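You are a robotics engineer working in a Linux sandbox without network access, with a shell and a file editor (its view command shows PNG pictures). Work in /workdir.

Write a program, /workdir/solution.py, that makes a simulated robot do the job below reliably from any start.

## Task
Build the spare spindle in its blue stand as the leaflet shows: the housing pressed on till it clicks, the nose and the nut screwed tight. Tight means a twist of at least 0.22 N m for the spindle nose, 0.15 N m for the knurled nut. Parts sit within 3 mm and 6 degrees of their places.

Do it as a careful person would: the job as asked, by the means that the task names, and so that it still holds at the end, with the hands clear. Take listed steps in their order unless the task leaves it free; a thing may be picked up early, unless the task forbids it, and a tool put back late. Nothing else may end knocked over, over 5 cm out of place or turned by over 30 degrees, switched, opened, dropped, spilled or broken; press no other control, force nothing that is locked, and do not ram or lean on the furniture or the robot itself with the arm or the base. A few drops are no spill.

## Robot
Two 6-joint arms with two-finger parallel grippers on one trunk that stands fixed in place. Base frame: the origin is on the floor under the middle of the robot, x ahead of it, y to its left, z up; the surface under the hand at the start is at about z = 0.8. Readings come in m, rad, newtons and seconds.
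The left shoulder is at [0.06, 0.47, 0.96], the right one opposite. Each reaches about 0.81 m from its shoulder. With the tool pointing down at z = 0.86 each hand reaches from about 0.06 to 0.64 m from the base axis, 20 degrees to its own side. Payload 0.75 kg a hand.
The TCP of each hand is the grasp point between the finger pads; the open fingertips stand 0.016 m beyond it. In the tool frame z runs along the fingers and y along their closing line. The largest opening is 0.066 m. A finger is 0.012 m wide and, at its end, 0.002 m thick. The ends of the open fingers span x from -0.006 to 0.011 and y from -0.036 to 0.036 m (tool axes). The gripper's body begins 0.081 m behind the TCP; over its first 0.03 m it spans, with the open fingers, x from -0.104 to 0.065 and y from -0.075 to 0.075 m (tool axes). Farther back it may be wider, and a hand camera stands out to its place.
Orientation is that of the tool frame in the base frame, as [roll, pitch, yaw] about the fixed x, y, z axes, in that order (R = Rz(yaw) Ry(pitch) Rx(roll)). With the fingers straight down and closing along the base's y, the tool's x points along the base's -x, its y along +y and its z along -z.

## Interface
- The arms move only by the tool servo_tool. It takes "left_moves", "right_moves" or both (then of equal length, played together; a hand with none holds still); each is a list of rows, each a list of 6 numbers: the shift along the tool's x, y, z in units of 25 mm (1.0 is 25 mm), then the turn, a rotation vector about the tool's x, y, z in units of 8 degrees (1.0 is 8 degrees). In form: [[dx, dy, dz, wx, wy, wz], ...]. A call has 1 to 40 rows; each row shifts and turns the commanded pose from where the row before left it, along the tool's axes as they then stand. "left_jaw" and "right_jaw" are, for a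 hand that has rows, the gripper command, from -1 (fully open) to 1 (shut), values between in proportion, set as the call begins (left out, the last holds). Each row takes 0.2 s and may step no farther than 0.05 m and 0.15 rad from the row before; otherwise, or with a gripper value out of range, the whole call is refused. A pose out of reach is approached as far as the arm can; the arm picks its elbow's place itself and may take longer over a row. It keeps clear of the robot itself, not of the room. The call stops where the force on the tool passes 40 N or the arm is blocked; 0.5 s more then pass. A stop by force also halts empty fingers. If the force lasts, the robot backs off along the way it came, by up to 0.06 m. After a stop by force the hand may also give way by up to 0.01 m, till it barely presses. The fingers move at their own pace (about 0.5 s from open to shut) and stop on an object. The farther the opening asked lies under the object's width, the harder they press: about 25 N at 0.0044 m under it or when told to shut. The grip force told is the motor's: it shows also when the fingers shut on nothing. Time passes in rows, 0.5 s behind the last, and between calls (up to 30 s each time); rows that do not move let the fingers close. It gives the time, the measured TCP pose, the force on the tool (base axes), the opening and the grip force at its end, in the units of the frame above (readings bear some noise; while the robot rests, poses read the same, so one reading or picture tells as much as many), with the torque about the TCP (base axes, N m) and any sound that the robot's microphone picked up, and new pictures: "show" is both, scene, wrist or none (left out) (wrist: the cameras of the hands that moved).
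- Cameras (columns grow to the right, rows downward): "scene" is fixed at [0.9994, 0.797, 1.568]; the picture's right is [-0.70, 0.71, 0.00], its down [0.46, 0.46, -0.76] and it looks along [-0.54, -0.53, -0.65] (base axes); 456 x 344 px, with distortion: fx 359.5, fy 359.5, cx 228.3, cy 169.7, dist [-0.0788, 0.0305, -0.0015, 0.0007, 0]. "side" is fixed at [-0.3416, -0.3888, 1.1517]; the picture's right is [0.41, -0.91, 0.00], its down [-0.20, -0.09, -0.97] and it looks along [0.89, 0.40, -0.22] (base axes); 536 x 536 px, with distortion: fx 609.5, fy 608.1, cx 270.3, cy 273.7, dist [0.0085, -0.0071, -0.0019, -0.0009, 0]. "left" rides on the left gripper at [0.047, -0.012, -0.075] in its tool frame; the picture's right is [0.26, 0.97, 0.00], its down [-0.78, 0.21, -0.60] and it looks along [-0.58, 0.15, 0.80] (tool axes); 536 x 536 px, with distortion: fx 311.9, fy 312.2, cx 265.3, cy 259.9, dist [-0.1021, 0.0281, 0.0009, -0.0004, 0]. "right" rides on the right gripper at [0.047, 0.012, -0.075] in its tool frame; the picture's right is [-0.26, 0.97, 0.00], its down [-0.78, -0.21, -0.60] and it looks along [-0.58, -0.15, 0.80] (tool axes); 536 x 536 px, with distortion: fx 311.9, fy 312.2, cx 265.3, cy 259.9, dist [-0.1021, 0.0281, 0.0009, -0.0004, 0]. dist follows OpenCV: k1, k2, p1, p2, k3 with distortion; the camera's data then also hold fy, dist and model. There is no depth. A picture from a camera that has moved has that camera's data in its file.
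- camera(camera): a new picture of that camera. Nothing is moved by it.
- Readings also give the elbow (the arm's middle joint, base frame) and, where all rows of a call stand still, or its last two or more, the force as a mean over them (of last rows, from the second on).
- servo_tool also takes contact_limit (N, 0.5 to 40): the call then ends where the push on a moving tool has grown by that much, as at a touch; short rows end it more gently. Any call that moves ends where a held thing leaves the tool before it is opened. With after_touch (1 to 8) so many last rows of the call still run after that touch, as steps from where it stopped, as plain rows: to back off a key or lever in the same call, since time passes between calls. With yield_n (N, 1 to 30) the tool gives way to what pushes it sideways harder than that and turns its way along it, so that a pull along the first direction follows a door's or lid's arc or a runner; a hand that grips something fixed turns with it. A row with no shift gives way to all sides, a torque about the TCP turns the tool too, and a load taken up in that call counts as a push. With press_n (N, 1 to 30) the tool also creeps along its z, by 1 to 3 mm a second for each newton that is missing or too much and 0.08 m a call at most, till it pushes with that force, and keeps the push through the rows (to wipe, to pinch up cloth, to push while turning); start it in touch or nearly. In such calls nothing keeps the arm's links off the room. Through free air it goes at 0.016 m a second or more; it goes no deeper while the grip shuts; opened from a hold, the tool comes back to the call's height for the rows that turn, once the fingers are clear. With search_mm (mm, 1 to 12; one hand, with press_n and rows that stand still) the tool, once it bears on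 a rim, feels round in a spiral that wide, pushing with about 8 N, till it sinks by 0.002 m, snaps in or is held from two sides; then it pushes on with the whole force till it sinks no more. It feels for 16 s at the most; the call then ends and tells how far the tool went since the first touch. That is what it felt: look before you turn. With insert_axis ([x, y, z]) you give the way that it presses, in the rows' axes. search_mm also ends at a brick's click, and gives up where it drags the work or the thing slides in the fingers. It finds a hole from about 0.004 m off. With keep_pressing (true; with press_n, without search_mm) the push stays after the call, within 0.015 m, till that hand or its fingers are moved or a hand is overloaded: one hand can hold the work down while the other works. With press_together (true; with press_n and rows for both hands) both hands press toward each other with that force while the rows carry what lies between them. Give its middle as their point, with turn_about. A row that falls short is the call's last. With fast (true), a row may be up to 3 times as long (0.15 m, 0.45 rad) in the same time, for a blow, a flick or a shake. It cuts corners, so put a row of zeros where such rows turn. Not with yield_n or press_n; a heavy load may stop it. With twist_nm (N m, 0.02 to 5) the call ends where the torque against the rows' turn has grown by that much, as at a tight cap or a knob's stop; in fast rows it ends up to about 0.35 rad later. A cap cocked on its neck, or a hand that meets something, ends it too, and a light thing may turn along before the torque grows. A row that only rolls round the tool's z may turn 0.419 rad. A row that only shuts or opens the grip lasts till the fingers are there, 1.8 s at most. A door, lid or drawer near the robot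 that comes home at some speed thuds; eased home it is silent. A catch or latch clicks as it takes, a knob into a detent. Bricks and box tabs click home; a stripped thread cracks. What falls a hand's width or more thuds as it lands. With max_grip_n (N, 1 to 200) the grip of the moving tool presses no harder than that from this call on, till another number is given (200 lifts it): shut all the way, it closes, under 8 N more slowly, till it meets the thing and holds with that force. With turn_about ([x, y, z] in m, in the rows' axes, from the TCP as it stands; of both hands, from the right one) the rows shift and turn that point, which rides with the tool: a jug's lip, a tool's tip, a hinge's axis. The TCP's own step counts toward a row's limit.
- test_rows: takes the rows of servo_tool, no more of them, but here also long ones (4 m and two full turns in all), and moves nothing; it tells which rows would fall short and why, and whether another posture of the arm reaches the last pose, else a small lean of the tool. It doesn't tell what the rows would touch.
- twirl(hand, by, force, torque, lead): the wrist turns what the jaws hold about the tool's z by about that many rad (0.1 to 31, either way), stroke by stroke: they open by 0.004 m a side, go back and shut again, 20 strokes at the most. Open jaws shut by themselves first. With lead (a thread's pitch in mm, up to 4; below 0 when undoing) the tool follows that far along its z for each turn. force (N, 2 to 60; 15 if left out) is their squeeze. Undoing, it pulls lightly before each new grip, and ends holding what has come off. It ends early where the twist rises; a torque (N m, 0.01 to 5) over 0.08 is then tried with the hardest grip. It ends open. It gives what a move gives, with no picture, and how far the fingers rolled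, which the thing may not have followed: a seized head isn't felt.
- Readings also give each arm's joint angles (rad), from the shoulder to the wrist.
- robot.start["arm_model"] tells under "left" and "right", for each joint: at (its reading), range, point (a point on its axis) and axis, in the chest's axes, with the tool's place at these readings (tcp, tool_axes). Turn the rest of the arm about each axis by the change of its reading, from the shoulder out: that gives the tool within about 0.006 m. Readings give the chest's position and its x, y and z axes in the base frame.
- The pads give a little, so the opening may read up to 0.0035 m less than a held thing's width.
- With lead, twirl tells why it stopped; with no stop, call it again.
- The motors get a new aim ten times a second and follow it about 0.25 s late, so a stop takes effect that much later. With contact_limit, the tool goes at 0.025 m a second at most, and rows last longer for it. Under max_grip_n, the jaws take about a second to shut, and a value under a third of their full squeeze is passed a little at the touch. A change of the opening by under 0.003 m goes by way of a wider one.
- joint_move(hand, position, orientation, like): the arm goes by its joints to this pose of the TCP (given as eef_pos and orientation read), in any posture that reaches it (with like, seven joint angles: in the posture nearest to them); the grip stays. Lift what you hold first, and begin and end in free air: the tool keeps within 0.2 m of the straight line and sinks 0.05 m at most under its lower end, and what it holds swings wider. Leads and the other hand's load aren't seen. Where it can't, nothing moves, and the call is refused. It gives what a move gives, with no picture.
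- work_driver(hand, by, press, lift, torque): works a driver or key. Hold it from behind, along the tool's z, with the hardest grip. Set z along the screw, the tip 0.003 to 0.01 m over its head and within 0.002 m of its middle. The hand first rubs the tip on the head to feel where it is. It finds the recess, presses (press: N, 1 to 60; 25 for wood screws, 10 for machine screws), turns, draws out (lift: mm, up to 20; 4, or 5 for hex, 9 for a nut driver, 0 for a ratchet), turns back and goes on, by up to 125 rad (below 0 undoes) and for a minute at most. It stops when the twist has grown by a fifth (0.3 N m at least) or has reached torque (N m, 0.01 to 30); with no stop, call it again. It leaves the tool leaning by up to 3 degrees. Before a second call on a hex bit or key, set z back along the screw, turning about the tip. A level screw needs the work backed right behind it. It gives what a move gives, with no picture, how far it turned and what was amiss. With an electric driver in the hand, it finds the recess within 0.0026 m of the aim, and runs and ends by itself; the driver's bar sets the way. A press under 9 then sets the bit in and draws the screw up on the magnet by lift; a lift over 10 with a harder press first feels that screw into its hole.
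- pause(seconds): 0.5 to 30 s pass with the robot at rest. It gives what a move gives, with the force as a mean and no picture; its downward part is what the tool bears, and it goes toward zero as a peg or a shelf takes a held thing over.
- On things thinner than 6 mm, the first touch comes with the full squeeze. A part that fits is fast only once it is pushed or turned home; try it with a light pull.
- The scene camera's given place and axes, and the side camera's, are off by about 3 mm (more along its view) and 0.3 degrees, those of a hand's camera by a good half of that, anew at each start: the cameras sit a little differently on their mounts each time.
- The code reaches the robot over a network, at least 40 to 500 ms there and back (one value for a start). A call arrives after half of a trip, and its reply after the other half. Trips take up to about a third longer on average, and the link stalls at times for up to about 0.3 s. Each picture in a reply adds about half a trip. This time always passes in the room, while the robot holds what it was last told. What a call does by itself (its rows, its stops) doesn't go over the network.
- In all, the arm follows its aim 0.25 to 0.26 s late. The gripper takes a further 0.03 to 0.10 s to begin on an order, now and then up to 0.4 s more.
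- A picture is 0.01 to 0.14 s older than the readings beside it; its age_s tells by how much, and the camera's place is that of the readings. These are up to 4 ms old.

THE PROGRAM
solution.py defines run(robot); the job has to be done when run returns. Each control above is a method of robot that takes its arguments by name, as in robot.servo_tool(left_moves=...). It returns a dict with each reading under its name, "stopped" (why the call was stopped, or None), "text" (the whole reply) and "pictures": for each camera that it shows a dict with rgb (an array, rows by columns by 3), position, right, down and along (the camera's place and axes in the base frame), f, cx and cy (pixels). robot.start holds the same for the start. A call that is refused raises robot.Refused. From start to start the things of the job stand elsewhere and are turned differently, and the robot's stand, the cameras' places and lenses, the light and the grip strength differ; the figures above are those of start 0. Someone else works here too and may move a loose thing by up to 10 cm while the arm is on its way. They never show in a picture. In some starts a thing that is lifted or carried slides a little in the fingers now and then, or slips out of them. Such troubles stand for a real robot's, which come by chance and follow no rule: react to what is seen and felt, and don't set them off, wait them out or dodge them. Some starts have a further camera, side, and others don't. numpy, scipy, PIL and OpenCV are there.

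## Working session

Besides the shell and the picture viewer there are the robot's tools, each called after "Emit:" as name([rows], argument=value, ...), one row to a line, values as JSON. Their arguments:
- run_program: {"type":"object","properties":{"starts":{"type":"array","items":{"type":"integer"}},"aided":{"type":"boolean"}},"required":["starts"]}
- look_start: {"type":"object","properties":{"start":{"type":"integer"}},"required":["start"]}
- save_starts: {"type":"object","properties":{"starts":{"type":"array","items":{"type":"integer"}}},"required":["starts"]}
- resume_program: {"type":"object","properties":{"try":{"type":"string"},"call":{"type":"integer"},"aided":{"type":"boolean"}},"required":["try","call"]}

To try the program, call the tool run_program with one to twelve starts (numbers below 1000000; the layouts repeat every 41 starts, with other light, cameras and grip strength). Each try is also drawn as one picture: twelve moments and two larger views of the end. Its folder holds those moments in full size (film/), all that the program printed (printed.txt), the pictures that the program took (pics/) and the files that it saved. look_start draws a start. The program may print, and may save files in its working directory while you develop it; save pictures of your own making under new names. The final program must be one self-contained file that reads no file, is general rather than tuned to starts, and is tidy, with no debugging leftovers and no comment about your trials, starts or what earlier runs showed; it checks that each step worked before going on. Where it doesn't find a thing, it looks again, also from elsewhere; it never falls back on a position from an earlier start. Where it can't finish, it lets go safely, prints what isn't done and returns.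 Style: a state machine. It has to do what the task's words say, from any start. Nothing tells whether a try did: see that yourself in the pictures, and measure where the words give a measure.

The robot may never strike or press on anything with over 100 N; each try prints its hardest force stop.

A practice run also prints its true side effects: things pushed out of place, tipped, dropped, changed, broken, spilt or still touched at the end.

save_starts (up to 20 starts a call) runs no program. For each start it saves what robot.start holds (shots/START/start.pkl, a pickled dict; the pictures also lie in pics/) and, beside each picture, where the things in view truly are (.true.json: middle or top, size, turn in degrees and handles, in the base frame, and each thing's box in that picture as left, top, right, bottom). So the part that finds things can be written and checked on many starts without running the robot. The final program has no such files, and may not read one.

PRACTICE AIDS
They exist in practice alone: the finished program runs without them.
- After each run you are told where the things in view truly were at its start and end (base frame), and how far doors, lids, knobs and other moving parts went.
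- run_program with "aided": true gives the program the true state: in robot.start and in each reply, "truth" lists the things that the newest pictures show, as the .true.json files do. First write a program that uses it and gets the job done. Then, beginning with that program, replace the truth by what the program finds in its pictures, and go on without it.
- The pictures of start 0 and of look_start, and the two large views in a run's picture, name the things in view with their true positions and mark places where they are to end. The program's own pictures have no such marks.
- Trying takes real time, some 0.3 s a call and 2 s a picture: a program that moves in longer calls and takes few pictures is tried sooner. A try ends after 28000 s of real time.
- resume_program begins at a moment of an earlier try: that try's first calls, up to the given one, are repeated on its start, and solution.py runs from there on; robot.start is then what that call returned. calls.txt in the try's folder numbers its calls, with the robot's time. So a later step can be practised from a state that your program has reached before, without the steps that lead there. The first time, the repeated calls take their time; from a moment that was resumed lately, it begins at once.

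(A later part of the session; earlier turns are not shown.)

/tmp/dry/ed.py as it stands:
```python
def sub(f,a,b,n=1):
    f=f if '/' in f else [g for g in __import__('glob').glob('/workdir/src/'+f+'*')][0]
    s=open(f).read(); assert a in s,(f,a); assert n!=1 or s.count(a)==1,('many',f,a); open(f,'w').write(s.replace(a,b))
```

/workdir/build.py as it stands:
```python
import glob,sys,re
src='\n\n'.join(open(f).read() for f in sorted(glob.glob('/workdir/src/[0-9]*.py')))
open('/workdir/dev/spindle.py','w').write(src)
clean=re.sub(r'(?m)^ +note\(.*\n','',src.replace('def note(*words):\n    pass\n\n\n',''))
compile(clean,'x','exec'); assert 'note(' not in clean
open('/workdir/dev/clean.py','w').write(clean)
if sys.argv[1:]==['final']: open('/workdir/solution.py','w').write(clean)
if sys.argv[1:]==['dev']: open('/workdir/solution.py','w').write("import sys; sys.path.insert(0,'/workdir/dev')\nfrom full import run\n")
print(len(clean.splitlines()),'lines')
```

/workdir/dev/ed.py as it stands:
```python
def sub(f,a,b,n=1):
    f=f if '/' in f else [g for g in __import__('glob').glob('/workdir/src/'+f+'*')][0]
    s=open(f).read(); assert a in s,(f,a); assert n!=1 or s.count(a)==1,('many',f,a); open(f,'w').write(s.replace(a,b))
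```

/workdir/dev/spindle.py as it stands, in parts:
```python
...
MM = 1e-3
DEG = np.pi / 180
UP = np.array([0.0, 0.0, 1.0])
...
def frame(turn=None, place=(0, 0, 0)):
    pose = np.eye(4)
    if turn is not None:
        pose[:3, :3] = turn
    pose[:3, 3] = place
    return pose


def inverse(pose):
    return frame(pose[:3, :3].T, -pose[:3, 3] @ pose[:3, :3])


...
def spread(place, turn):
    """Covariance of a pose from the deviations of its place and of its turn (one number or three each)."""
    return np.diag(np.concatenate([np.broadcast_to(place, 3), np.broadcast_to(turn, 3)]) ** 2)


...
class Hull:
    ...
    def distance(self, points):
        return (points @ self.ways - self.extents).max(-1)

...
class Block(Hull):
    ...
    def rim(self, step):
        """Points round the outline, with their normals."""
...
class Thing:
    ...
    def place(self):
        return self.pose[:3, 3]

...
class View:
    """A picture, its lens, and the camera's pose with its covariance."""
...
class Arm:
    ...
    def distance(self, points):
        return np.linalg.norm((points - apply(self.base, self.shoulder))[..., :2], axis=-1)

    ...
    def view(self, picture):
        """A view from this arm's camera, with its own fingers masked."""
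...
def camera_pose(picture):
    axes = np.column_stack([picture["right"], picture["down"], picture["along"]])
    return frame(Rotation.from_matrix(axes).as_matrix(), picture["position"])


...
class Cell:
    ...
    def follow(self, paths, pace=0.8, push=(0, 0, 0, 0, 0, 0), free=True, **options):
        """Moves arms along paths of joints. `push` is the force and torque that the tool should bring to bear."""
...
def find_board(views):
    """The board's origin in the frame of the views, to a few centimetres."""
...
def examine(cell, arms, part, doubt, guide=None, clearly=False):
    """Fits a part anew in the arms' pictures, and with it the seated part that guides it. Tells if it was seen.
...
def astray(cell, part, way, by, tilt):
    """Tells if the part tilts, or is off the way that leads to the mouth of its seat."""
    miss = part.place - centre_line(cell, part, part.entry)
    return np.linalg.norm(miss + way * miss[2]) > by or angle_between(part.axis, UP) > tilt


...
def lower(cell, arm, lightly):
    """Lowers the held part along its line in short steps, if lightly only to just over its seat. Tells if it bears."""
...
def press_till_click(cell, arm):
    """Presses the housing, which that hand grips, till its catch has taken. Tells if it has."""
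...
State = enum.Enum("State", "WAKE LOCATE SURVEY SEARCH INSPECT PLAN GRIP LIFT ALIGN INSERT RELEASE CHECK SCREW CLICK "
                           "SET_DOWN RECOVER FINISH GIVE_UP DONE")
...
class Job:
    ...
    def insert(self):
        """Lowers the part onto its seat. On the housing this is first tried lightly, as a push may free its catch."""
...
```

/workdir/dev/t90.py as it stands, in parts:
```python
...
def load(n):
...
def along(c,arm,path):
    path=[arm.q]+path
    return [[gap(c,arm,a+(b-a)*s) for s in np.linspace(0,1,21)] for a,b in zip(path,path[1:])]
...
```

```bash
cd /workdir/dev; cat > ed58.py <<'E'
from ed import sub
sub('90','''        """Lowers the part onto its seat. On the housing this is first tried lightly, as a push may free its catch."""
        cell, arm, part = self.cell, self.arm, self.part
        for press in (6, 10, 16, None):
            bears = lower(cell, arm, cell.parts["motor housing"].seated and self.visits[State.INSERT] == 1)
            seen = examine(cell, self.eyes, part, spread(1.5 * MM, 2 * DEG))
            down = part.place[2] < part.landing + 4.5 * MM
            if down and (part.name != "motor housing" or press_till_click(cell, arm)):
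                return State.RELEASE
            if press is None or part.name == "small bearing" or seen and astray(cell, part, -UP, 4 * MM, 6 * DEG):
                return State.LIFT
''','''        """Lowers the part onto its seat. On the housing this is first tried lightly, as a push may free its catch."""
        cell, arm, part = self.cell, self.arm, self.part
        lightly = cell.parts["motor housing"].seated and self.visits[State.INSERT] + self.visits[State.RELEASE] < 3
        for press in (6, 10, 16, None):
            bears = lower(cell, arm, lightly)
            seen = examine(cell, self.eyes, part, spread(1.5 * MM, 2 * DEG))
            if not seen or astray(cell, part, -UP, 7 * MM, 15 * DEG):
                return State.LIFT
            down = part.place[2] < part.landing + 4.5 * MM
            if down and (part.name != "motor housing" or press_till_click(cell, arm)):
                return State.RELEASE
            if press is None or bears and part.name in TIPPING or astray(cell, part, -UP, 4 * MM, 6 * DEG):
                return State.LIFT
''')
sub('30','''TWO_FACED = ("small bearing", "cooling fan", "large bearing", "dust ring")
''','''TWO_FACED = ("small bearing", "cooling fan", "large bearing", "dust ring")
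# These would tip over between the fingers if they were pressed on a rim.
TIPPING = ("small bearing", "brass collet", "long trimming burr")
''')
sub('90','''        self.cell.fold()
''','''        self.cell.fold(find_board(self.overviews))
''')
sub('90','''        left = [f"the {name} is not finished" for name, part in self.cell.parts.items() if part in self.to_do]
''','''        left = [f"the {name} is not finished" for name, part in self.cell.parts.items() if part in self.to_do]
        if self.cell.parts["motor housing"].seated and not self.cell.latched:
            left.append("the motor housing is not clicked home")
''')
sub('60','''    def fold(self):
        """Parks both arms before anything is known: each hand is drawn in to its shoulder before the waist turns."""
        tucked = [-1.0, 2.55, 0, 1.15, 0]
        reply = self.follow({arm: [np.array([waist, *tucked]) for waist in np.repeat([arm.q[0], arm.parked[0]], 2)]
                             + [arm.parked] for arm in self.arms})
''','''    def way_to_fold(self, arm, origin):
        """A path on which the hand swings away from furniture that is near, is drawn in to the shoulder, and parks."""
        tucked, options = [-1.0, 2.55, 0, 1.15, 0], []
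        for share in (0, 0.2, 0.4, 0.6):
            waist = arm.q[0] + share * (arm.parked[0] - arm.q[0])
            corners = np.array([arm.q, [waist, *arm.q[1:]], [waist, *tucked], [arm.parked[0], *tucked]])
            spheres = np.vstack([arm.spheres(q) for q in np.linspace(corners[:-1], corners[1:], 10).reshape(-1, 6)])
            gaps = np.min([hull.distance(spheres[:, :3] - origin) for hull in self.furniture], axis=0) - spheres[:, 3]
            options.append((share + (np.maximum(1 - gaps / 0.06, 0) ** 2).sum(), corners[1:]))
        return [*np.repeat(min(options, key=price)[1], 2, axis=0), arm.parked]

    def fold(self, origin):
        """Parks both arms while no more is known than roughly where the board's origin lies."""
        reply = self.follow({arm: self.way_to_fold(arm, origin) for arm in self.arms})
''')
E
python ed58.py; cd ..; python build.py; cat > dev/t94.py <<'E'
import sys; sys.path.insert(0,'dev')
from t90 import *
for n in sorted(int(x.split('/')[1]) for x in glob.glob('shots/*')):
    c,o=load(n); st=c.robot.start; P=st['pictures']
    ov=[View(P['scene'],camera_pose(P['scene']))]
    for a in c.arms:
        a.base=frame(); a.mount=inverse(a.tool)@camera_pose(P[a.side]); ov.append(a.view(P[a.side]))
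    org=find_board(ov); paths={a:c.way_to_fold(a,org)[::2] for a in c.arms}; out=[]
    for a in c.arms: a.base=frame(None,-o)
    for a in c.arms:
        g=along(c,a,paths[a]); out.append(f"w{a.q[0]:.2f}>{paths[a][0][0]:.2f} g0 {g[0][0]*1e3:4.0f} min {[round(min(x)*1e3) for x in g]}")
    S=[np.vstack([a.spheres(q) for q in (a.q,paths[a][0])]) for a in c.arms]
    print(n,((org-o)[:2]*1e3).round(),' | '.join(out),'arms',round((cdist(S[0][:,:3],S[1][:,:3])-S[0][:,3:]-S[1][:,3]).min()*1e3))
E
python dev/t94.py
```

```text
2387 lines
0 [-5. 10.] w-1.06>-1.06 g0  157 min [157, 146, 175, 187] | w0.87>1.04 g0   85 min [85, 49, 67, 72] arms 72
1 [5. 0.] w-0.88>-0.88 g0   78 min [78, 77, 156, 187] | w1.04>1.04 g0  107 min [107, 49, 67, 72] arms 134
2 [-5.  0.] w-0.90>-0.90 g0   90 min [90, 87, 157, 187] | w0.87>1.04 g0   87 min [87, 50, 67, 72] arms 131
3 [  5. -10.] w-0.87>-0.87 g0  225 min [225, 225, 292, 325] | w0.93>0.93 g0  150 min [150, 113, 150, 181] arms 115
4 [-5. 10.] w-0.99>-0.99 g0   85 min [85, 85, 167, 187] | w0.41>0.71 g0   63 min [63, 60, 65, 117] arms 119
5 [-5. 10.] w-1.05>-1.05 g0  166 min [166, 154, 175, 187] | w0.89>1.04 g0   80 min [80, 51, 67, 72] arms 49
6 [5. 0.] w-0.91>-0.91 g0   96 min [96, 94, 158, 187] | w0.87>0.98 g0   82 min [82, 40, 60, 72] arms 108
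7 [5. 0.] w-0.88>-0.88 g0   95 min [95, 94, 156, 187] | w0.73>0.98 g0   50 min [50, 40, 59, 72] arms 115
8 [15.  0.] w-1.06>-1.06 g0  177 min [177, 158, 176, 187] | w0.72>0.98 g0   50 min [50, 39, 59, 72] arms 45
9 [ 5. 10.] w-1.06>-1.06 g0  174 min [174, 174, 221, 233] | w0.70>0.70 g0  116 min [116, 48, 89, 133] arms 156
10 [15.  0.] w-0.88>-0.88 g0  108 min [108, 107, 155, 187] | w1.04>1.04 g0  105 min [105, 50, 67, 72] arms 119
11 [5. 0.] w-0.95>-0.95 g0   95 min [95, 91, 163, 187] | w0.67>0.86 g0   89 min [89, 50, 58, 91] arms 128
12 [ -5. -20.] w-1.07>-1.07 g0  175 min [175, 158, 177, 187] | w0.68>0.96 g0   50 min [50, 36, 57, 72] arms 66
13 [ -5. -10.] w-0.98>-0.98 g0   69 min [69, 69, 212, 233] | w0.33>0.33 g0   88 min [88, 51, 92, 184] arms 228
14 [5. 0.] w-1.05>-1.05 g0  162 min [162, 152, 174, 187] | w0.92>0.97 g0   74 min [74, 37, 57, 72] arms 46
15 [5. 0.] w-0.90>-0.90 g0   89 min [89, 85, 157, 187] | w0.90>0.95 g0   76 min [76, 35, 56, 72] arms 79
16 [5. 0.] w-0.89>-0.89 g0   81 min [81, 81, 156, 187] | w0.92>0.96 g0   73 min [73, 37, 57, 72] arms 74
17 [-5.  0.] w-1.04>-1.04 g0  274 min [274, 274, 311, 324] | w0.88>0.88 g0  114 min [114, 103, 146, 181] arms 119
18 [25.  0.] w-1.05>-1.05 g0  152 min [152, 152, 221, 233] | w0.86>0.86 g0  144 min [144, 85, 100, 133] arms 131
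19 [-5.  0.] w-0.89>-0.89 g0   88 min [88, 84, 157, 187] | w0.89>1.04 g0   77 min [77, 51, 67, 72] arms 97
20 [  5. -10.] w-0.89>-0.89 g0  196 min [196, 195, 248, 279] | w0.91>0.91 g0   80 min [80, 43, 98, 120] arms 94
21 [-5.  0.] w-0.94>-0.94 g0   98 min [98, 98, 253, 279] | w0.87>0.87 g0  202 min [202, 158, 160, 194] arms 109
22 [5. 0.] w-0.88>-0.88 g0   79 min [79, 77, 156, 187] | w0.89>0.99 g0   77 min [77, 41, 61, 72] arms 114
23 [ 5. 10.] w-1.12>-1.12 g0  163 min [163, 155, 183, 187] | w0.50>0.89 g0   45 min [45, 56, 59, 91] arms 38
24 [-5.  0.] w-0.88>-0.88 g0  201 min [201, 201, 247, 279] | w1.05>1.05 g0  149 min [149, 107, 127, 139] arms 106
25 [5. 0.] w-0.68>-0.68 g0  138 min [138, 138, 229, 279] | w0.94>0.94 g0  121 min [121, 78, 113, 139] arms 168
26 [5. 0.] w-0.87>-0.87 g0  119 min [119, 117, 154, 187] | w0.93>0.97 g0   67 min [67, 39, 58, 72] arms 103
27 [15.  0.] w-1.11>-1.11 g0  128 min [128, 128, 182, 187] | w0.67>0.67 g0  126 min [126, 53, 61, 117] arms 99
28 [-5.  0.] w-0.89>-0.89 g0   89 min [89, 85, 157, 187] | w0.88>1.04 g0   77 min [77, 50, 67, 72] arms 104
29 [ 5. 10.] w-1.04>-1.04 g0  155 min [155, 147, 174, 187] | w0.90>1.00 g0   77 min [77, 43, 62, 72] arms 56
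30 [ -5. -10.] w-0.92>-0.92 g0  112 min [112, 103, 160, 187] | w0.69>0.97 g0   60 min [60, 37, 58, 72] arms 111
31 [-5. 10.] w-0.91>-0.91 g0  116 min [116, 116, 251, 279] | w0.86>0.86 g0  154 min [154, 121, 149, 175] arms 144
32 [ 5. 10.] w-0.96>-0.96 g0  107 min [107, 100, 164, 187] | w0.86>0.86 g0  115 min [115, 50, 58, 91] arms 100
33 [ 5. 10.] w-0.70>-0.70 g0  133 min [133, 133, 231, 279] | w-0.64>-0.64 g0   -3 min [-3, -29, 30, 120] arms 629
34 [15.  0.] w-1.05>-1.05 g0  154 min [154, 145, 174, 187] | w0.88>0.94 g0   77 min [77, 31, 55, 72] arms 88
35 [ -5. -10.] w-0.88>-0.88 g0   93 min [93, 93, 156, 187] | w0.90>1.00 g0   77 min [77, 43, 62, 72] arms 93
36 [ -5. -10.] w-1.06>-1.06 g0  174 min [174, 156, 176, 187] | w0.87>0.98 g0   84 min [84, 39, 59, 72] arms 61
37 [ 5. 20.] w-0.91>-0.91 g0  175 min [175, 175, 250, 279] | w0.89>0.89 g0  104 min [104, 66, 107, 139] arms 93
38 [ 5. 10.] w-0.96>-0.96 g0   67 min [67, 67, 164, 187] | w0.65>0.75 g0  120 min [120, 66, 71, 117] arms 163
39 [ 5. 10.] w-1.06>-1.06 g0  129 min [129, 128, 176, 187] | w0.88>0.88 g0  103 min [103, 54, 59, 91] arms 81
40 [-5.  0.] w-0.90>-0.90 g0   93 min [93, 92, 158, 187] | w1.04>1.04 g0  106 min [106, 50, 67, 72] arms 104
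64 [ 5. 10.] w-1.11>-1.11 g0  160 min [160, 153, 182, 187] | w0.65>0.95 g0   77 min [77, 65, 66, 91] arms 83
105 [5. 0.] w-1.08>-1.08 g0  157 min [157, 151, 178, 187] | w0.54>0.91 g0   52 min [52, 59, 61, 91] arms 80
146 [-5. 10.] w-1.11>-1.11 g0  157 min [157, 149, 182, 187] | w0.51>0.89 g0   21 min [21, 57, 60, 91] arms 93
187 [-5.  0.] w-0.97>-0.97 g0  113 min [113, 104, 165, 187] | w0.53>0.90 g0   49 min [49, 58, 60, 91] arms 105
221 [5. 0.] w-0.90>-0.90 g0   93 min [93, 91, 158, 187] | w0.88>0.99 g0   84 min [84, 41, 60, 72] arms 110
228 [-15.  20.] w-1.11>-1.11 g0  159 min [159, 152, 182, 187] | w0.30>0.81 g0  -10 min [-10, 43, 53, 91] arms 89
269 [-15.   0.] w-1.11>-1.11 g0  154 min [154, 147, 181, 187] | w0.85>0.91 g0  118 min [118, 59, 61, 91] arms 64
310 [-5.  0.] w-0.96>-0.96 g0  107 min [107, 101, 164, 187] | w0.65>0.95 g0   67 min [67, 65, 66, 91] arms 125
351 [5. 0.] w-0.95>-0.95 g0   96 min [96, 93, 163, 187] | w0.63>0.84 g0   48 min [48, 46, 56, 91] arms 174
```

```bash
cd /workdir; sed -i 's|1 - gaps / 0.06, 0|1 - gaps / 0.042, 0|' src/60_cell.py; python build.py; python dev/t94.py | awk -F'|' '{split($1,a," "); print a[1],$2}' | awk '{printf "%s %s %s %s;  ", $1,$2,$7,$NF} NR%4==0{print ""}'; python - <<'E'
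import cv2,numpy as np,os
ims=[cv2.resize(cv2.imread(f'/workdir/shots/33/pics/000_{n}.png'),(640,520)) for n in ('scene','right','side') if os.path.exists(f'/workdir/shots/33/pics/000_{n}.png')]
cv2.imwrite('/workdir/dev/m33.png',np.hstack(ims))
E
```

```text
2387 lines
0 w0.87>0.98 39, 79;  1 w1.04>1.04 49, 134;  2 w0.87>0.98 39, 134;  3 w0.93>0.93 113, 115;  
4 w0.41>0.71 60, 119;  5 w0.89>0.99 41, 58;  6 w0.87>0.93 29, 113;  7 w0.73>0.98 40, 115;  
8 w0.72>0.89 23, 67;  9 w0.70>0.70 48, 156;  10 w1.04>1.04 50, 119;  11 w0.67>0.76 32, 141;  
12 w0.68>0.96 36, 66;  13 w0.33>0.33 51, 228;  14 w0.92>0.92 28, 65;  15 w0.90>0.90 25, 91;  
16 w0.92>0.92 28, 87;  17 w0.88>0.88 103, 119;  18 w0.86>0.86 85, 131;  19 w0.89>0.94 31, 109;  
20 w0.91>0.91 43, 94;  21 w0.87>0.87 158, 109;  22 w0.89>0.94 31, 123;  23 w0.50>0.89 56, 38;  
24 w1.05>1.05 107, 106;  25 w0.94>0.94 78, 168;  26 w0.93>0.93 30, 118;  27 w0.67>0.67 53, 99;  
28 w0.88>0.94 31, 116;  29 w0.90>0.95 34, 72;  30 w0.69>0.97 37, 111;  31 w0.86>0.86 121, 144;  
32 w0.86>0.86 50, 100;  33 w-0.64>-0.64 -29, 629;  34 w0.88>0.88 20, 105;  35 w0.90>0.90 24, 116;  
36 w0.87>0.92 28, 72;  37 w0.89>0.89 66, 93;  38 w0.65>0.65 48, 180;  39 w0.88>0.88 54, 81;  
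40 w1.04>1.04 50, 104;  64 w0.65>0.85 48, 90;  105 w0.54>0.78 36, 103;  146 w0.51>0.89 57, 93;  
187 w0.53>0.90 58, 105;  221 w0.88>0.93 30, 116;  228 w0.30>0.81 43, 89;  269 w0.85>0.85 48, 73;  
310 w0.65>0.85 48, 138;  351 w0.63>0.84 46, 174;  
```

View /workdir/dev/m33.png

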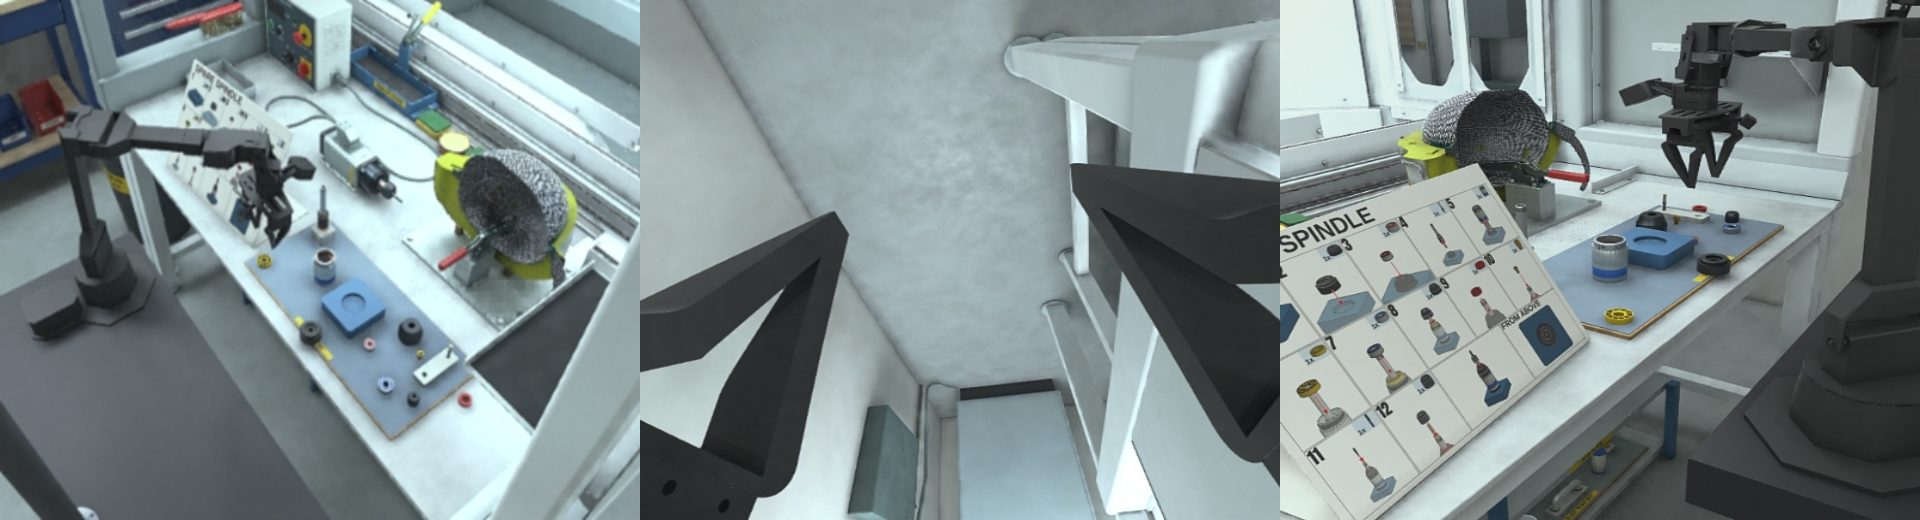

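```bash
cd /workdir; cat > dev/e6.py <<'E'
import spindle as S
def patched(cell,part,z,orig=S.centre_line,job=job,d=d,np=np,State=State):
    p=orig(cell,part,z)
    if part.name in('brass collet','long trimming burr') and job.visits[State.LIFT]==1 and not job.visits[State.RELEASE]:
        a=d.start*1.7+len(part.name); r=2.3e-3 if part.name=='brass collet' else 1.8e-3
        p=p+r*np.array([np.cos(a),np.sin(a),0])
    return p
S.centre_line=patched
E
echo "dict(exp='/workdir/dev/e6.py',then='WAKE')" > dev/cfg.txt; python build.py dev
```

```text
2387 lines
```

Emit:
run_program(starts=[221,228,233,234,237,240,241,244])

```text
start 221: the program ran to its end; ended at 1536 s after 723 calls; force stops 0; side effects: none; picture: runs/060_start221/film.png
truly, at the start (base frame, m): rear cover middle [0.257, 0.113, 0.82], turned -79.0 degrees; small bearing middle [0.401, 0.084, 0.816], turned -67.0 degrees; rotor middle [0.475, 0.215, 0.89], turned -90.0 degrees; cooling fan middle [0.287, 0.235, 0.815], turned 70.0 degrees; large bearing middle [0.283, -0.163, 0.816], turned -101.0 degrees; dust ring middle [0.436, -0.278, 0.814], turned 63.0 degrees; brass collet middle [0.26, -0.211, 0.809], turned -34.0 degrees; long trimming burr middle [0.485, -0.23, 0.835], turned -90.0 degrees; motor housing middle [0.478, 0.143, 0.847], turned -80.0 degrees; spindle nose middle [0.345, -0.201, 0.828], turned -177.0 degrees; knurled nut middle [0.255, -0.078, 0.811], turned 2.0 degrees; spindle build stand middle [0.395, -0.01, 0.826], turned -90.0 degrees; spindle kit board middle [0.4, -0.01, 0.82], turned -90.0 degrees; toggle clamp lever middle [0.629, -0.097, 0.917], turned to -0.0 degrees (shut 0.0, open 62.0); black router burr middle [0.69, 0.181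, 0.85], turned 0.0 degrees; collet nut middle [0.69, 0.208, 0.85], turned 0.0 degrees
truly, at the end (base frame, m): rear cover middle [0.395, -0.011, 0.848], turned 51.0 degrees; rotor middle [0.395, -0.011, 0.917], turned -175.0 degrees; large bearing middle [0.395, -0.011, 0.943], turned -139.0 degrees; dust ring middle [0.395, -0.01, 0.96], turned 165.0 degrees; brass collet middle [0.395, -0.011, 0.994], turned -152.0 degrees; long trimming burr middle [0.395, -0.011, 1.01], turned -48.0 degrees; motor housing middle [0.395, -0.011, 0.892], turned -107.0 degrees; spindle nose middle [0.395, -0.011, 0.937], turned 149.0 degrees; knurled nut middle [0.395, -0.011, 0.995], turned -75.0 degrees; spindle leaflet middle [0.404, 0.51, 0.933], turned -85.0 degrees; spindle build stand middle [0.395, -0.01, 0.826], turned -90.0 degrees; spindle kit board middle [0.4, -0.01, 0.82], turned -90.0 degrees
truly, parts that move: toggle clamp lever turns from 0 (shut) to 62 (open) degrees: -0 at the start, -0 to -0 on the way, -0 at the end; toggle clamp arm turns from -1 (shut) to 100 (open) degrees: 0 at the start, 0 to 0 on the way, 0 at the end
LIFT: the spindle nose slipped out of the right hand
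The spindle nose took a twist of 0.29 N m.
The knurled nut took a twist of 0.19 N m.
left: 0 sim 1536 real 2272 calls 723

start 228: the program ran to its end; ended at 1399 s after 631 calls; force stops 0; side effects: none; picture: runs/060_start228/film.png
truly, at the start (base frame, m): rear cover middle [0.291, -0.08, 0.823], turned 14.0 degrees; small bearing middle [0.255, 0.095, 0.806], turned -147.0 degrees; rotor middle [0.475, 0.165, 0.89], turned -90.0 degrees; cooling fan middle [0.414, 0.158, 0.815], turned 71.0 degrees; large bearing middle [0.264, -0.293, 0.814], turned 63.0 degrees; dust ring middle [0.441, -0.337, 0.814], turned 33.0 degrees; brass collet middle [0.362, -0.332, 0.819], turned 93.0 degrees; long trimming burr middle [0.485, -0.28, 0.835], turned -90.0 degrees; motor housing middle [0.375, 0.091, 0.847], turned -100.0 degrees; spindle nose middle [0.421, -0.171, 0.828], turned 20.0 degrees; knurled nut middle [0.382, -0.298, 0.821], turned 94.0 degrees; spindle build stand middle [0.395, -0.06, 0.826], turned -90.0 degrees; spindle kit board middle [0.4, -0.06, 0.82], turned -90.0 degrees; toggle clamp lever middle [0.629, -0.147, 0.917], turned to -0.0 degrees (shut 0.0, open 62.0); carbon offcut middle [0.715, -0.329, 0.911], turned -90.0 degrees
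truly, at the end (base frame, m): rear cover middle [0.395, -0.06, 0.848], turned 20.0 degrees; small bearing middle [0.395, -0.06, 0.861], turned -69.0 degrees; rotor middle [0.396, -0.06, 0.917], turned 58.0 degrees; cooling fan middle [0.396, -0.06, 0.932], turned -177.0 degrees; large bearing middle [0.396, -0.06, 0.943], turned 81.0 degrees; dust ring middle [0.395, -0.06, 0.96], turned 102.0 degrees; brass collet middle [0.396, -0.06, 0.994], turned -1.0 degrees; long trimming burr middle [0.396, -0.06, 1.01], turned 174.0 degrees; motor housing middle [0.395, -0.06, 0.892], turned -132.0 degrees; spindle nose middle [0.395, -0.06, 0.937], turned 16.0 degrees; knurled nut middle [0.396, -0.06, 0.995], turned -40.0 degrees; spindle leaflet middle [0.383, 0.491, 0.933], turned -79.0 degrees; spindle build stand middle [0.395, -0.06, 0.826], turned -90.0 degrees; spindle kit board middle [0.4, -0.06, 0.82], turned -90.0 degrees
truly, parts that move: toggle clamp lever turns from 0 (shut) to 62 (open) degrees: -0 at the start, -0 to -0 on the way, -0 at the end; toggle clamp arm turns from -1 (shut) to 100 (open) degrees: 0 at the start, 0 to 0 on the way, 0 at the end
ALIGN: the small bearing slipped out of the left hand
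The spindle nose took a twist of 0.29 N m.
The knurled nut took a twist of 0.19 N m.
left: 0 sim 1399 real 1918 calls 631

start 233: the program ran to its end; ended at 1486 s after 657 calls; force stops 0; side effects: none; picture: runs/060_start233/film.png
truly, at the start (base frame, m): rear cover middle [0.305, 0.126, 0.823], turned 77.0 degrees; small bearing middle [0.377, -0.129, 0.816], turned 90.0 degrees; rotor middle [0.475, 0.215, 0.89], turned -90.0 degrees; cooling fan middle [0.297, 0.25, 0.815], turned 116.0 degrees; large bearing middle [0.265, -0.075, 0.814], turned 69.0 degrees; dust ring middle [0.477, -0.175, 0.814], turned 150.0 degrees; brass collet middle [0.412, -0.139, 0.819], turned 18.0 degrees; long trimming burr middle [0.485, -0.23, 0.835], turned -90.0 degrees; motor housing middle [0.441, 0.12, 0.847], turned 151.0 degrees; spindle nose middle [0.286, -0.285, 0.826], turned -124.0 degrees; knurled nut middle [0.467, -0.306, 0.812], turned -1.0 degrees; spindle build stand middle [0.395, -0.01, 0.826], turned -90.0 degrees; spindle kit board middle [0.4, -0.01, 0.82], turned -90.0 degrees; toggle clamp lever middle [0.629, -0.097, 0.917], turned to -0.0 degrees (shut 0.0, open 62.0); spindle leaflet middle [0.41, 0.518, 0.933], turned -90.0 degrees; black router burr middle [0.69, 0.181, 0.85], turned 0.0 degrees
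truly, at the end (base frame, m): rear cover middle [0.395, -0.011, 0.848], turned 63.0 degrees; small bearing middle [0.395, -0.011, 0.861], turned 88.0 degrees; rotor middle [0.395, -0.011, 0.917], turned 81.0 degrees; cooling fan middle [0.395, -0.011, 0.932], turned -135.0 degrees; large bearing middle [0.395, -0.011, 0.943], turned 124.0 degrees; dust ring middle [0.395, -0.011, 0.96], turned 180.0 degrees; brass collet middle [0.394, -0.011, 0.994], turned -59.0 degrees; long trimming burr middle [0.394, -0.011, 1.01], turned -150.0 degrees; motor housing middle [0.395, -0.011, 0.892], turned 152.0 degrees; spindle nose middle [0.395, -0.011, 0.937], turned 20.0 degrees; knurled nut middle [0.395, -0.011, 0.995], turned -28.0 degrees; spindle leaflet middle [0.41, 0.518, 0.933], turned -90.0 degrees; spindle build stand middle [0.395, -0.01, 0.826], turned -90.0 degrees; spindle kit board middle [0.4, -0.01, 0.82], turned -90.0 degrees
truly, parts that move: toggle clamp lever turns from 0 (shut) to 62 (open) degrees: -0 at the start, -0 to -0 on the way, -0 at the end; toggle clamp arm turns from -1 (shut) to 100 (open) degrees: 0 at the start, 0 to 0 on the way, 0 at the end
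The spindle nose took a twist of 0.29 N m.
The knurled nut took a twist of 0.24 N m.
left: 0 sim 1486 real 1891 calls 657

start 234: the program ran to its end; ended at 1189 s after 619 calls; force stops 0; side effects: none; picture: runs/060_start234/film.png
truly, at the start (base frame, m): rear cover middle [0.42, 0.226, 0.823], turned 2.0 degrees; small bearing middle [0.292, 0.025, 0.816], turned -144.0 degrees; rotor middle [0.475, 0.215, 0.89], turned -90.0 degrees; cooling fan middle [0.304, 0.243, 0.815], turned 153.0 degrees; large bearing middle [0.304, 0.133, 0.816], turned -171.0 degrees; dust ring middle [0.249, -0.084, 0.804], turned -27.0 degrees; brass collet middle [0.411, -0.117, 0.819], turned 73.0 degrees; long trimming burr middle [0.485, -0.23, 0.835], turned -90.0 degrees; motor housing middle [0.388, 0.089, 0.847], turned -14.0 degrees; spindle nose middle [0.28, -0.22, 0.828], turned 51.0 degrees; knurled nut middle [0.421, -0.275, 0.821], turned -164.0 degrees; spindle build stand middle [0.395, -0.01, 0.826], turned -90.0 degrees; spindle kit board middle [0.4, -0.01, 0.82], turned -90.0 degrees; toggle clamp lever middle [0.629, -0.097, 0.917], turned to -0.0 degrees (shut 0.0, open 62.0); spindle leaflet middle [0.364, 0.506, 0.933], turned -90.0 degrees
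truly, at the end (base frame, m): rear cover middle [0.395, -0.01, 0.848], turned -89.0 degrees; small bearing middle [0.395, -0.01, 0.861], turned -164.0 degrees; rotor middle [0.395, -0.009, 0.917], turned 109.0 degrees; cooling fan middle [0.395, -0.009, 0.932], turned -67.0 degrees; large bearing middle [0.395, -0.009, 0.943], turned 134.0 degrees; dust ring middle [0.395, -0.01, 0.96], turned -125.0 degrees; brass collet middle [0.395, -0.01, 0.994], turned -16.0 degrees; long trimming burr middle [0.395, -0.01, 1.01], turned -128.0 degrees; motor housing middle [0.395, -0.01, 0.892], turned -37.0 degrees; spindle nose middle [0.395, -0.01, 0.937], turned 177.0 degrees; knurled nut middle [0.395, -0.009, 0.995], turned -125.0 degrees; spindle leaflet middle [0.364, 0.506, 0.933], turned -90.0 degrees; spindle build stand middle [0.395, -0.01, 0.826], turned -90.0 degrees; spindle kit board middle [0.4, -0.01, 0.82], turned -90.0 degrees
truly, parts that move: toggle clamp lever turns from 0 (shut) to 62 (open) degrees: -0 at the start, -0 to -0 on the way, -0 at the end; toggle clamp arm turns from -1 (shut) to 100 (open) degrees: 0 at the start, 0 to 0 on the way, 0 at the end
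The spindle nose took a twist of 0.29 N m.
The knurled nut took a twist of 0.24 N m.
left: 0 sim 1189 real 1602 calls 619

start 237: the program ran to its end; ended at 1286 s after 611 calls; force stops 0; side effects: none; picture: runs/060_start237/film.png
truly, at the start (base frame, m): rear cover middle [0.29, 0.128, 0.823], turned -107.0 degrees; small bearing middle [0.294, 0.214, 0.816], turned -85.0 degrees; rotor middle [0.475, 0.165, 0.89], turned -90.0 degrees; cooling fan middle [0.305, 0.035, 0.815], turned -41.0 degrees; large bearing middle [0.31, -0.349, 0.813], turned -100.0 degrees; dust ring middle [0.255, -0.194, 0.804], turned -23.0 degrees; brass collet middle [0.304, -0.216, 0.819], turned -38.0 degrees; long trimming burr middle [0.485, -0.28, 0.835], turned -90.0 degrees; motor housing middle [0.432, 0.046, 0.847], turned 125.0 degrees; spindle nose middle [0.41, -0.184, 0.828], turned -126.0 degrees; knurled nut middle [0.247, -0.137, 0.811], turned -77.0 degrees; spindle build stand middle [0.395, -0.06, 0.826], turned -90.0 degrees; spindle kit board middle [0.4, -0.06, 0.82], turned -90.0 degrees; toggle clamp lever middle [0.629, -0.147, 0.917], turned to -0.0 degrees (shut 0.0, open 62.0); black router burr middle [0.69, 0.131, 0.85], turned 0.0 degrees; collet nut middle [0.69, 0.158, 0.85], turned 0.0 degrees
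truly, at the end (base frame, m): rear cover middle [0.394, -0.059, 0.848], turned -129.0 degrees; small bearing middle [0.394, -0.059, 0.861], turned 120.0 degrees; rotor middle [0.394, -0.059, 0.917], turned -101.0 degrees; cooling fan middle [0.394, -0.06, 0.932], turned 22.0 degrees; large bearing middle [0.394, -0.059, 0.943], turned -44.0 degrees; dust ring middle [0.394, -0.06, 0.96], turned 16.0 degrees; brass collet middle [0.394, -0.06, 0.994], turned 47.0 degrees; long trimming burr middle [0.394, -0.06, 1.01], turned 10.0 degrees; motor housing middle [0.394, -0.059, 0.892], turned 64.0 degrees; spindle nose middle [0.394, -0.059, 0.937], turned -135.0 degrees; knurled nut middle [0.394, -0.059, 0.995], turned -136.0 degrees; spindle leaflet middle [0.371, 0.481, 0.933], turned -86.0 degrees; spindle build stand middle [0.394, -0.059, 0.826], turned -90.0 degrees; spindle kit board middle [0.399, -0.059, 0.82], turned -90.0 degrees
truly, parts that move: toggle clamp lever turns from 0 (shut) to 62 (open) degrees: -0 at the start, -0 to -0 on the way, -0 at the end; toggle clamp arm turns from -1 (shut) to 100 (open) degrees: 0 at the start, 0 to 0 on the way, 0 at the end
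The spindle nose took a twist of 0.29 N m.
The knurled nut took a twist of 0.22 N m.
left: 0 sim 1286 real 1694 calls 611

start 240: the program ran to its end; ended at 1613 s after 680 calls; force stops 0; side effects: none; picture: runs/060_start240/film.png
truly, at the start (base frame, m): rear cover middle [0.281, -0.017, 0.823], turned -83.0 degrees; small bearing middle [0.262, 0.175, 0.812], turned 145.0 degrees; rotor middle [0.475, 0.215, 0.89], turned -90.0 degrees; cooling fan middle [0.408, 0.189, 0.815], turned 30.0 degrees; large bearing middle [0.264, 0.074, 0.814], turned 94.0 degrees; dust ring middle [0.381, -0.095, 0.814], turned -86.0 degrees; brass collet middle [0.359, -0.187, 0.819], turned -13.0 degrees; long trimming burr middle [0.485, -0.23, 0.835], turned -90.0 degrees; motor housing middle [0.411, 0.094, 0.847], turned -101.0 degrees; spindle nose middle [0.259, -0.269, 0.825], turned -89.0 degrees; knurled nut middle [0.462, -0.116, 0.821], turned -97.0 degrees; spindle build stand middle [0.395, -0.01, 0.826], turned -90.0 degrees; spindle kit board middle [0.4, -0.01, 0.82], turned -90.0 degrees; toggle clamp lever middle [0.629, -0.097, 0.917], turned to -0.0 degrees (shut 0.0, open 62.0); black router burr middle [0.69, 0.181, 0.85], turned 0.0 degrees; collet nut middle [0.69, 0.208, 0.85], turned 0.0 degrees
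truly, at the end (base frame, m): rear cover middle [0.395, -0.01, 0.848], turned -73.0 degrees; small bearing middle [0.394, -0.011, 0.861], turned -136.0 degrees; rotor middle [0.394, -0.011, 0.917], turned 166.0 degrees; cooling fan middle [0.394, -0.011, 0.932], turned -29.0 degrees; large bearing middle [0.394, -0.011, 0.943], turned -156.0 degrees; dust ring middle [0.394, -0.01, 0.96], turned -93.0 degrees; brass collet middle [0.394, -0.011, 0.994], turned 7.0 degrees; long trimming burr middle [0.394, -0.011, 1.01], turned -70.0 degrees; motor housing middle [0.395, -0.01, 0.892], turned -131.0 degrees; spindle nose middle [0.395, -0.01, 0.937], turned 129.0 degrees; knurled nut middle [0.394, -0.011, 0.995], turned -145.0 degrees; spindle leaflet middle [0.381, 0.54, 0.933], turned -94.0 degrees; spindle build stand middle [0.395, -0.01, 0.826], turned -90.0 degrees
truly, parts that move: toggle clamp lever turns from 0 (shut) to 62 (open) degrees: -0 at the start, -0 to -0 on the way, -0 at the end; toggle clamp arm turns from -1 (shut) to 100 (open) degrees: 0 at the start, 0 to 0 on the way, 0 at the end
The spindle nose took a twist of 0.29 N m.
SCREW: the right arm was stopped: stopped in row 20 (left hand): the held thing left the tool; the commanded pose is now the measured one
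The knurled nut took a twist of 0.17 N m.
left: 0 sim 1613 real 2367 calls 680

start 241: the program ran to its end; ended at 1499 s after 640 calls; force stops 0; side effects: none; picture: runs/060_start241/film.png
truly, at the start (base frame, m): rear cover middle [0.288, -0.079, 0.823], turned 99.0 degrees; small bearing middle [0.325, 0.13, 0.816], turned -119.0 degrees; rotor middle [0.475, 0.215, 0.89], turned -90.0 degrees; cooling fan middle [0.401, 0.232, 0.815], turned -110.0 degrees; large bearing middle [0.375, -0.131, 0.816], turned 118.0 degrees; dust ring middle [0.318, -0.317, 0.804], turned -172.0 degrees; brass collet middle [0.392, -0.184, 0.819], turned 51.0 degrees; long trimming burr middle [0.485, -0.23, 0.835], turned -90.0 degrees; motor housing middle [0.401, 0.125, 0.847], turned -43.0 degrees; spindle nose middle [0.45, -0.176, 0.828], turned 74.0 degrees; knurled nut middle [0.245, -0.182, 0.811], turned -150.0 degrees; spindle build stand middle [0.395, -0.01, 0.826], turned -90.0 degrees; spindle kit board middle [0.4, -0.01, 0.82], turned -90.0 degrees; toggle clamp lever middle [0.629, -0.097, 0.917], turned to -0.0 degrees (shut 0.0, open 62.0); carbon offcut middle [0.715, -0.279, 0.911], turned -90.0 degrees; toggle clamp arm middle [0.768, -0.097, 0.916], turned to 0.0 degrees (shut -1.0, open 100.0)
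truly, at the end (base frame, m): rear cover middle [0.395, -0.01, 0.848], turned 106.0 degrees; small bearing middle [0.395, -0.01, 0.861], turned -146.0 degrees; rotor middle [0.395, -0.01, 0.917], turned 169.0 degrees; cooling fan middle [0.395, -0.01, 0.932], turned 80.0 degrees; large bearing middle [0.395, -0.01, 0.943], turned 135.0 degrees; dust ring middle [0.395, -0.01, 0.96], turned -47.0 degrees; brass collet middle [0.395, -0.01, 0.994], turned 66.0 degrees; long trimming burr middle [0.395, -0.01, 1.01], turned -50.0 degrees; motor housing middle [0.395, -0.01, 0.892], turned -36.0 degrees; spindle nose middle [0.395, -0.01, 0.937], turned 92.0 degrees; knurled nut middle [0.395, -0.01, 0.995], turned 57.0 degrees; spindle leaflet middle [0.373, 0.5, 0.933], turned -90.0 degrees; spindle build stand middle [0.395, -0.01, 0.826], turned -90.0 degrees; spindle kit board middle [0.4, -0.01, 0.82], turned -90.0 degrees
truly, parts that move: toggle clamp lever turns from 0 (shut) to 62 (open) degrees: -0 at the start, -0 to -0 on the way, -0 at the end; toggle clamp arm turns from -1 (shut) to 100 (open) degrees: 0 at the start, 0 to 0 on the way, 0 at the end
The spindle nose took a twist of 0.29 N m.
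The knurled nut took a twist of 0.24 N m.
left: 0 sim 1498 real 1926 calls 640

start 244: the program ran to its end; ended at 1220 s after 607 calls; force stops 0; side effects: none; picture: runs/060_start244/film.png
truly, at the start (base frame, m): rear cover middle [0.273, 0.205, 0.823], turned -156.0 degrees; small bearing middle [0.294, 0.029, 0.816], turned -153.0 degrees; rotor middle [0.475, 0.165, 0.89], turned -90.0 degrees; cooling fan middle [0.38, 0.056, 0.815], turned -65.0 degrees; large bearing middle [0.25, -0.265, 0.806], turned 83.0 degrees; dust ring middle [0.282, -0.105, 0.814], turned -115.0 degrees; brass collet middle [0.399, -0.195, 0.819], turned 44.0 degrees; long trimming burr middle [0.485, -0.28, 0.835], turned -90.0 degrees; motor housing middle [0.413, 0.134, 0.847], turned -115.0 degrees; spindle nose middle [0.458, -0.356, 0.824], turned 70.0 degrees; knurled nut middle [0.248, -0.047, 0.811], turned -173.0 degrees; spindle build stand middle [0.395, -0.06, 0.826], turned -90.0 degrees; spindle kit board middle [0.4, -0.06, 0.82], turned -90.0 degrees; toggle clamp lever middle [0.629, -0.147, 0.917], turned to -0.0 degrees (shut 0.0, open 62.0); spindle leaflet middle [0.397, 0.486, 0.933], turned -92.0 degrees; black router burr middle [0.69, 0.131, 0.85], turned 0.0 degrees
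truly, at the end (base frame, m): rear cover middle [0.394, -0.06, 0.848], turned 63.0 degrees; small bearing middle [0.394, -0.06, 0.861], turned -166.0 degrees; rotor middle [0.394, -0.06, 0.917], turned 23.0 degrees; cooling fan middle [0.395, -0.06, 0.932], turned 166.0 degrees; large bearing middle [0.395, -0.06, 0.943], turned -124.0 degrees; dust ring middle [0.394, -0.06, 0.96], turned -107.0 degrees; brass collet middle [0.394, -0.06, 0.994], turned -101.0 degrees; long trimming burr middle [0.394, -0.06, 1.01], turned 143.0 degrees; motor housing middle [0.394, -0.06, 0.892], turned 142.0 degrees; spindle nose middle [0.394, -0.06, 0.937], turned 161.0 degrees; knurled nut middle [0.394, -0.06, 0.995], turned 61.0 degrees; spindle leaflet middle [0.397, 0.486, 0.933], turned -92.0 degrees; spindle build stand middle [0.395, -0.06, 0.826], turned -90.0 degrees; spindle kit board middle [0.4, -0.06, 0.82], turned -90.0 degrees
truly, parts that move: toggle clamp lever turns from 0 (shut) to 62 (open) degrees: -0 at the start, -0 to -0 on the way, -0 at the end; toggle clamp arm turns from -1 (shut) to 100 (open) degrees: 0 at the start, 0 to 0 on the way, 0 at the end
GRIP: the spindle nose is not where it was
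GRIP: the right arm was stopped: stopped in row 4 (right hand): the arm was blocked (upper arm on something outside); the commanded pose is now the measured one
GRIP: the right arm was stopped: stopped in row 5 (right hand): the arm was blocked (upper arm on something outside); the commanded pose is now the measured one
The spindle nose took a twist of 0.29 N m.
The knurled nut took a twist of 0.24 N m.
left: 0 sim 1220 real 1684 calls 607
```

```bash
cd /workdir; for d in runs/060_start*; do echo "$d: $(grep -a '== ' $d/notes.txt | grep -a 'collet\|burr' | awk '{printf "%s%s ", substr($3,1,3), substr($4,1,1)}')"; done; grep -an -B14 -A12 "blocked" runs/060_start244/notes.txt | cut -c1-230; ls runs/060_start244 runs/060_start244/ck | grep -A8 -B3 RECOVER | head -40
```

```text
runs/060_start221: PLAb INSb PLAb GRIb LIFb ALIb INSb LIFb ALIb INSb RELb CHEb PLAl GRIl LIFl ALIl INSl RELl CHEl 
runs/060_start228: PLAb INSb PLAb GRIb LIFb ALIb INSb LIFb ALIb INSb RELb CHEb PLAl GRIl LIFl ALIl INSl LIFl ALIl INSl RELl CHEl 
runs/060_start233: PLAb GRIb LIFb ALIb INSb LIFb ALIb INSb RELb CHEb PLAl GRIl LIFl ALIl INSl LIFl ALIl INSl RELl CHEl CLIl CHEl 
runs/060_start234: PLAb GRIb LIFb ALIb INSb LIFb ALIb INSb RELb CHEb PLAl GRIl LIFl ALIl INSl LIFl ALIl INSl RELl CHEl CLIl CHEl 
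runs/060_start237: PLAb INSb PLAb GRIb LIFb ALIb INSb LIFb ALIb INSb RELb CHEb PLAl GRIl LIFl ALIl INSl RELl CHEl CLIl CHEl 
runs/060_start240: PLAb GRIb LIFb ALIb INSb LIFb ALIb INSb RELb CHEb PLAl GRIl LIFl ALIl INSl RELl CHEl 
runs/060_start241: PLAb INSb PLAb GRIb LIFb ALIb INSb LIFb ALIb INSb RELb CHEb CLIb CHEb PLAl GRIl LIFl ALIl INSl LIFl ALIl INSl RELl CHEl 
runs/060_start244: PLAb INSb PLAb GRIb LIFb ALIb INSb RELb CHEb PLAl GRIl LIFl ALIl INSl RELl CHEl 
280-[286] == PLAN spindle nose t=556 real=573 cpu=40
281-[286] plan spindle nose 1.33 right 35 66
282-[286] == GRIP spindle nose t=556 real=573 cpu=41
283-[289] #62 take<grip [  64.  -290.4   -3.2] tilt [  1.5 -11.9] nose:351/0.06 r:0.23,1.0mm
284-[289] PRINT GRIP: the spindle nose is not where it was
285-[289] == RECOVER spindle nose t=564 real=579 cpu=41
286-[292] == SEARCH spindle nose t=568 real=581 cpu=41
287-[294] #63 sight<look_around<search   r:0.72,0.4mm
288-[296] #64 sight<look_around<search   r:0.62,0.7mm
289-[296] holder spindle nose 0.5
290-[296] spotted spindle nose 1.86 [ 134.9 -349.     7.9] [0. 0. 1.]
291-[296] == PLAN spindle nose t=580 real=588 cpu=42
292-[296] plan spindle nose 3.34 right 50 66
293-[296] == GRIP spindle nose t=580 real=589 cpu=43
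294:[298] PRINT GRIP: the right arm was stopped: stopped in row 4 (right hand): the arm was blocked (upper arm on something outside); the commanded pose is now the measured one
295-[298] == RECOVER spindle nose t=590 real=593 cpu=44
296-[298] == PLAN spindle nose t=590 real=593 cpu=44
297-[298] plan spindle nose 3.34 right 50 66
298-[298] == GRIP spindle nose t=590 real=594 cpu=45
299:[300] PRINT GRIP: the right arm was stopped: stopped in row 5 (right hand): the arm was blocked (upper arm on something outside); the commanded pose is now the measured one
300-[300] == RECOVER spindle nose t=593 real=596 cpu=45
301-[300] == PLAN spindle nose t=593 real=596 cpu=45
302-[300] plan spindle nose 3.34 right 50 66
303-[300] == GRIP spindle nose t=593 real=597 cpu=46
304-[303] #65 take<grip [ 134.6 -349.6  -10. ] tilt [ 0.1 -0. ] nose:285/0.74 r:0.71,0.2mm
305-[304] step 37.00000000000001 [ 0.9 -7.1 -1.3] [-4.7 -3.   0.3]
306-[305] step 12.0 [  1.  -10.6   0.9] [ 0.3 -1.   1.1]
307-[306] #66 take<grip [ 134.4 -349.1   -9.7] tilt [0.1 0.2] nose:442/0.78 r:0.76,0.8mm
308-[307] step 3.0 [ 0.4 -0.4 -0.4] [-6.1 -2.2  2. ]
309-[308] step 0.3 [0.5 0.3 0.2] [-5.5 -2.5  0.9]
310-[309] gripped right open 54.5 pinch [ 135.3 -348.5    1.6] F [0.8 0.8 3. ]
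311-[309] == LIFT spindle nose t=606 real=606 cpu=46
281_541.3_PLAN.pkl
286_556.1_GRIP.pkl
286_556.1_PLAN.pkl
289_563.9_RECOVER.pkl
292_567.6_SEARCH.pkl
296_579.8_GRIP.pkl
296_579.8_PLAN.pkl
298_589.9_GRIP.pkl
298_589.9_PLAN.pkl
298_589.9_RECOVER.pkl
2_10.2_LOCATE.pkl
2_10.2_SURVEY.pkl
300_593.4_GRIP.pkl
300_593.4_PLAN.pkl
300_593.4_RECOVER.pkl
309_606.4_LIFT.pkl
311_608.8_ALIGN.pkl
321_628.0_INSERT.pkl
335_641.1_RELEASE.pkl
338_645.8_CHECK.pkl
339_646.5_SCREW.pkl
37_111.2_LIFT.pkl
394_783.6_CHECK.pkl
```

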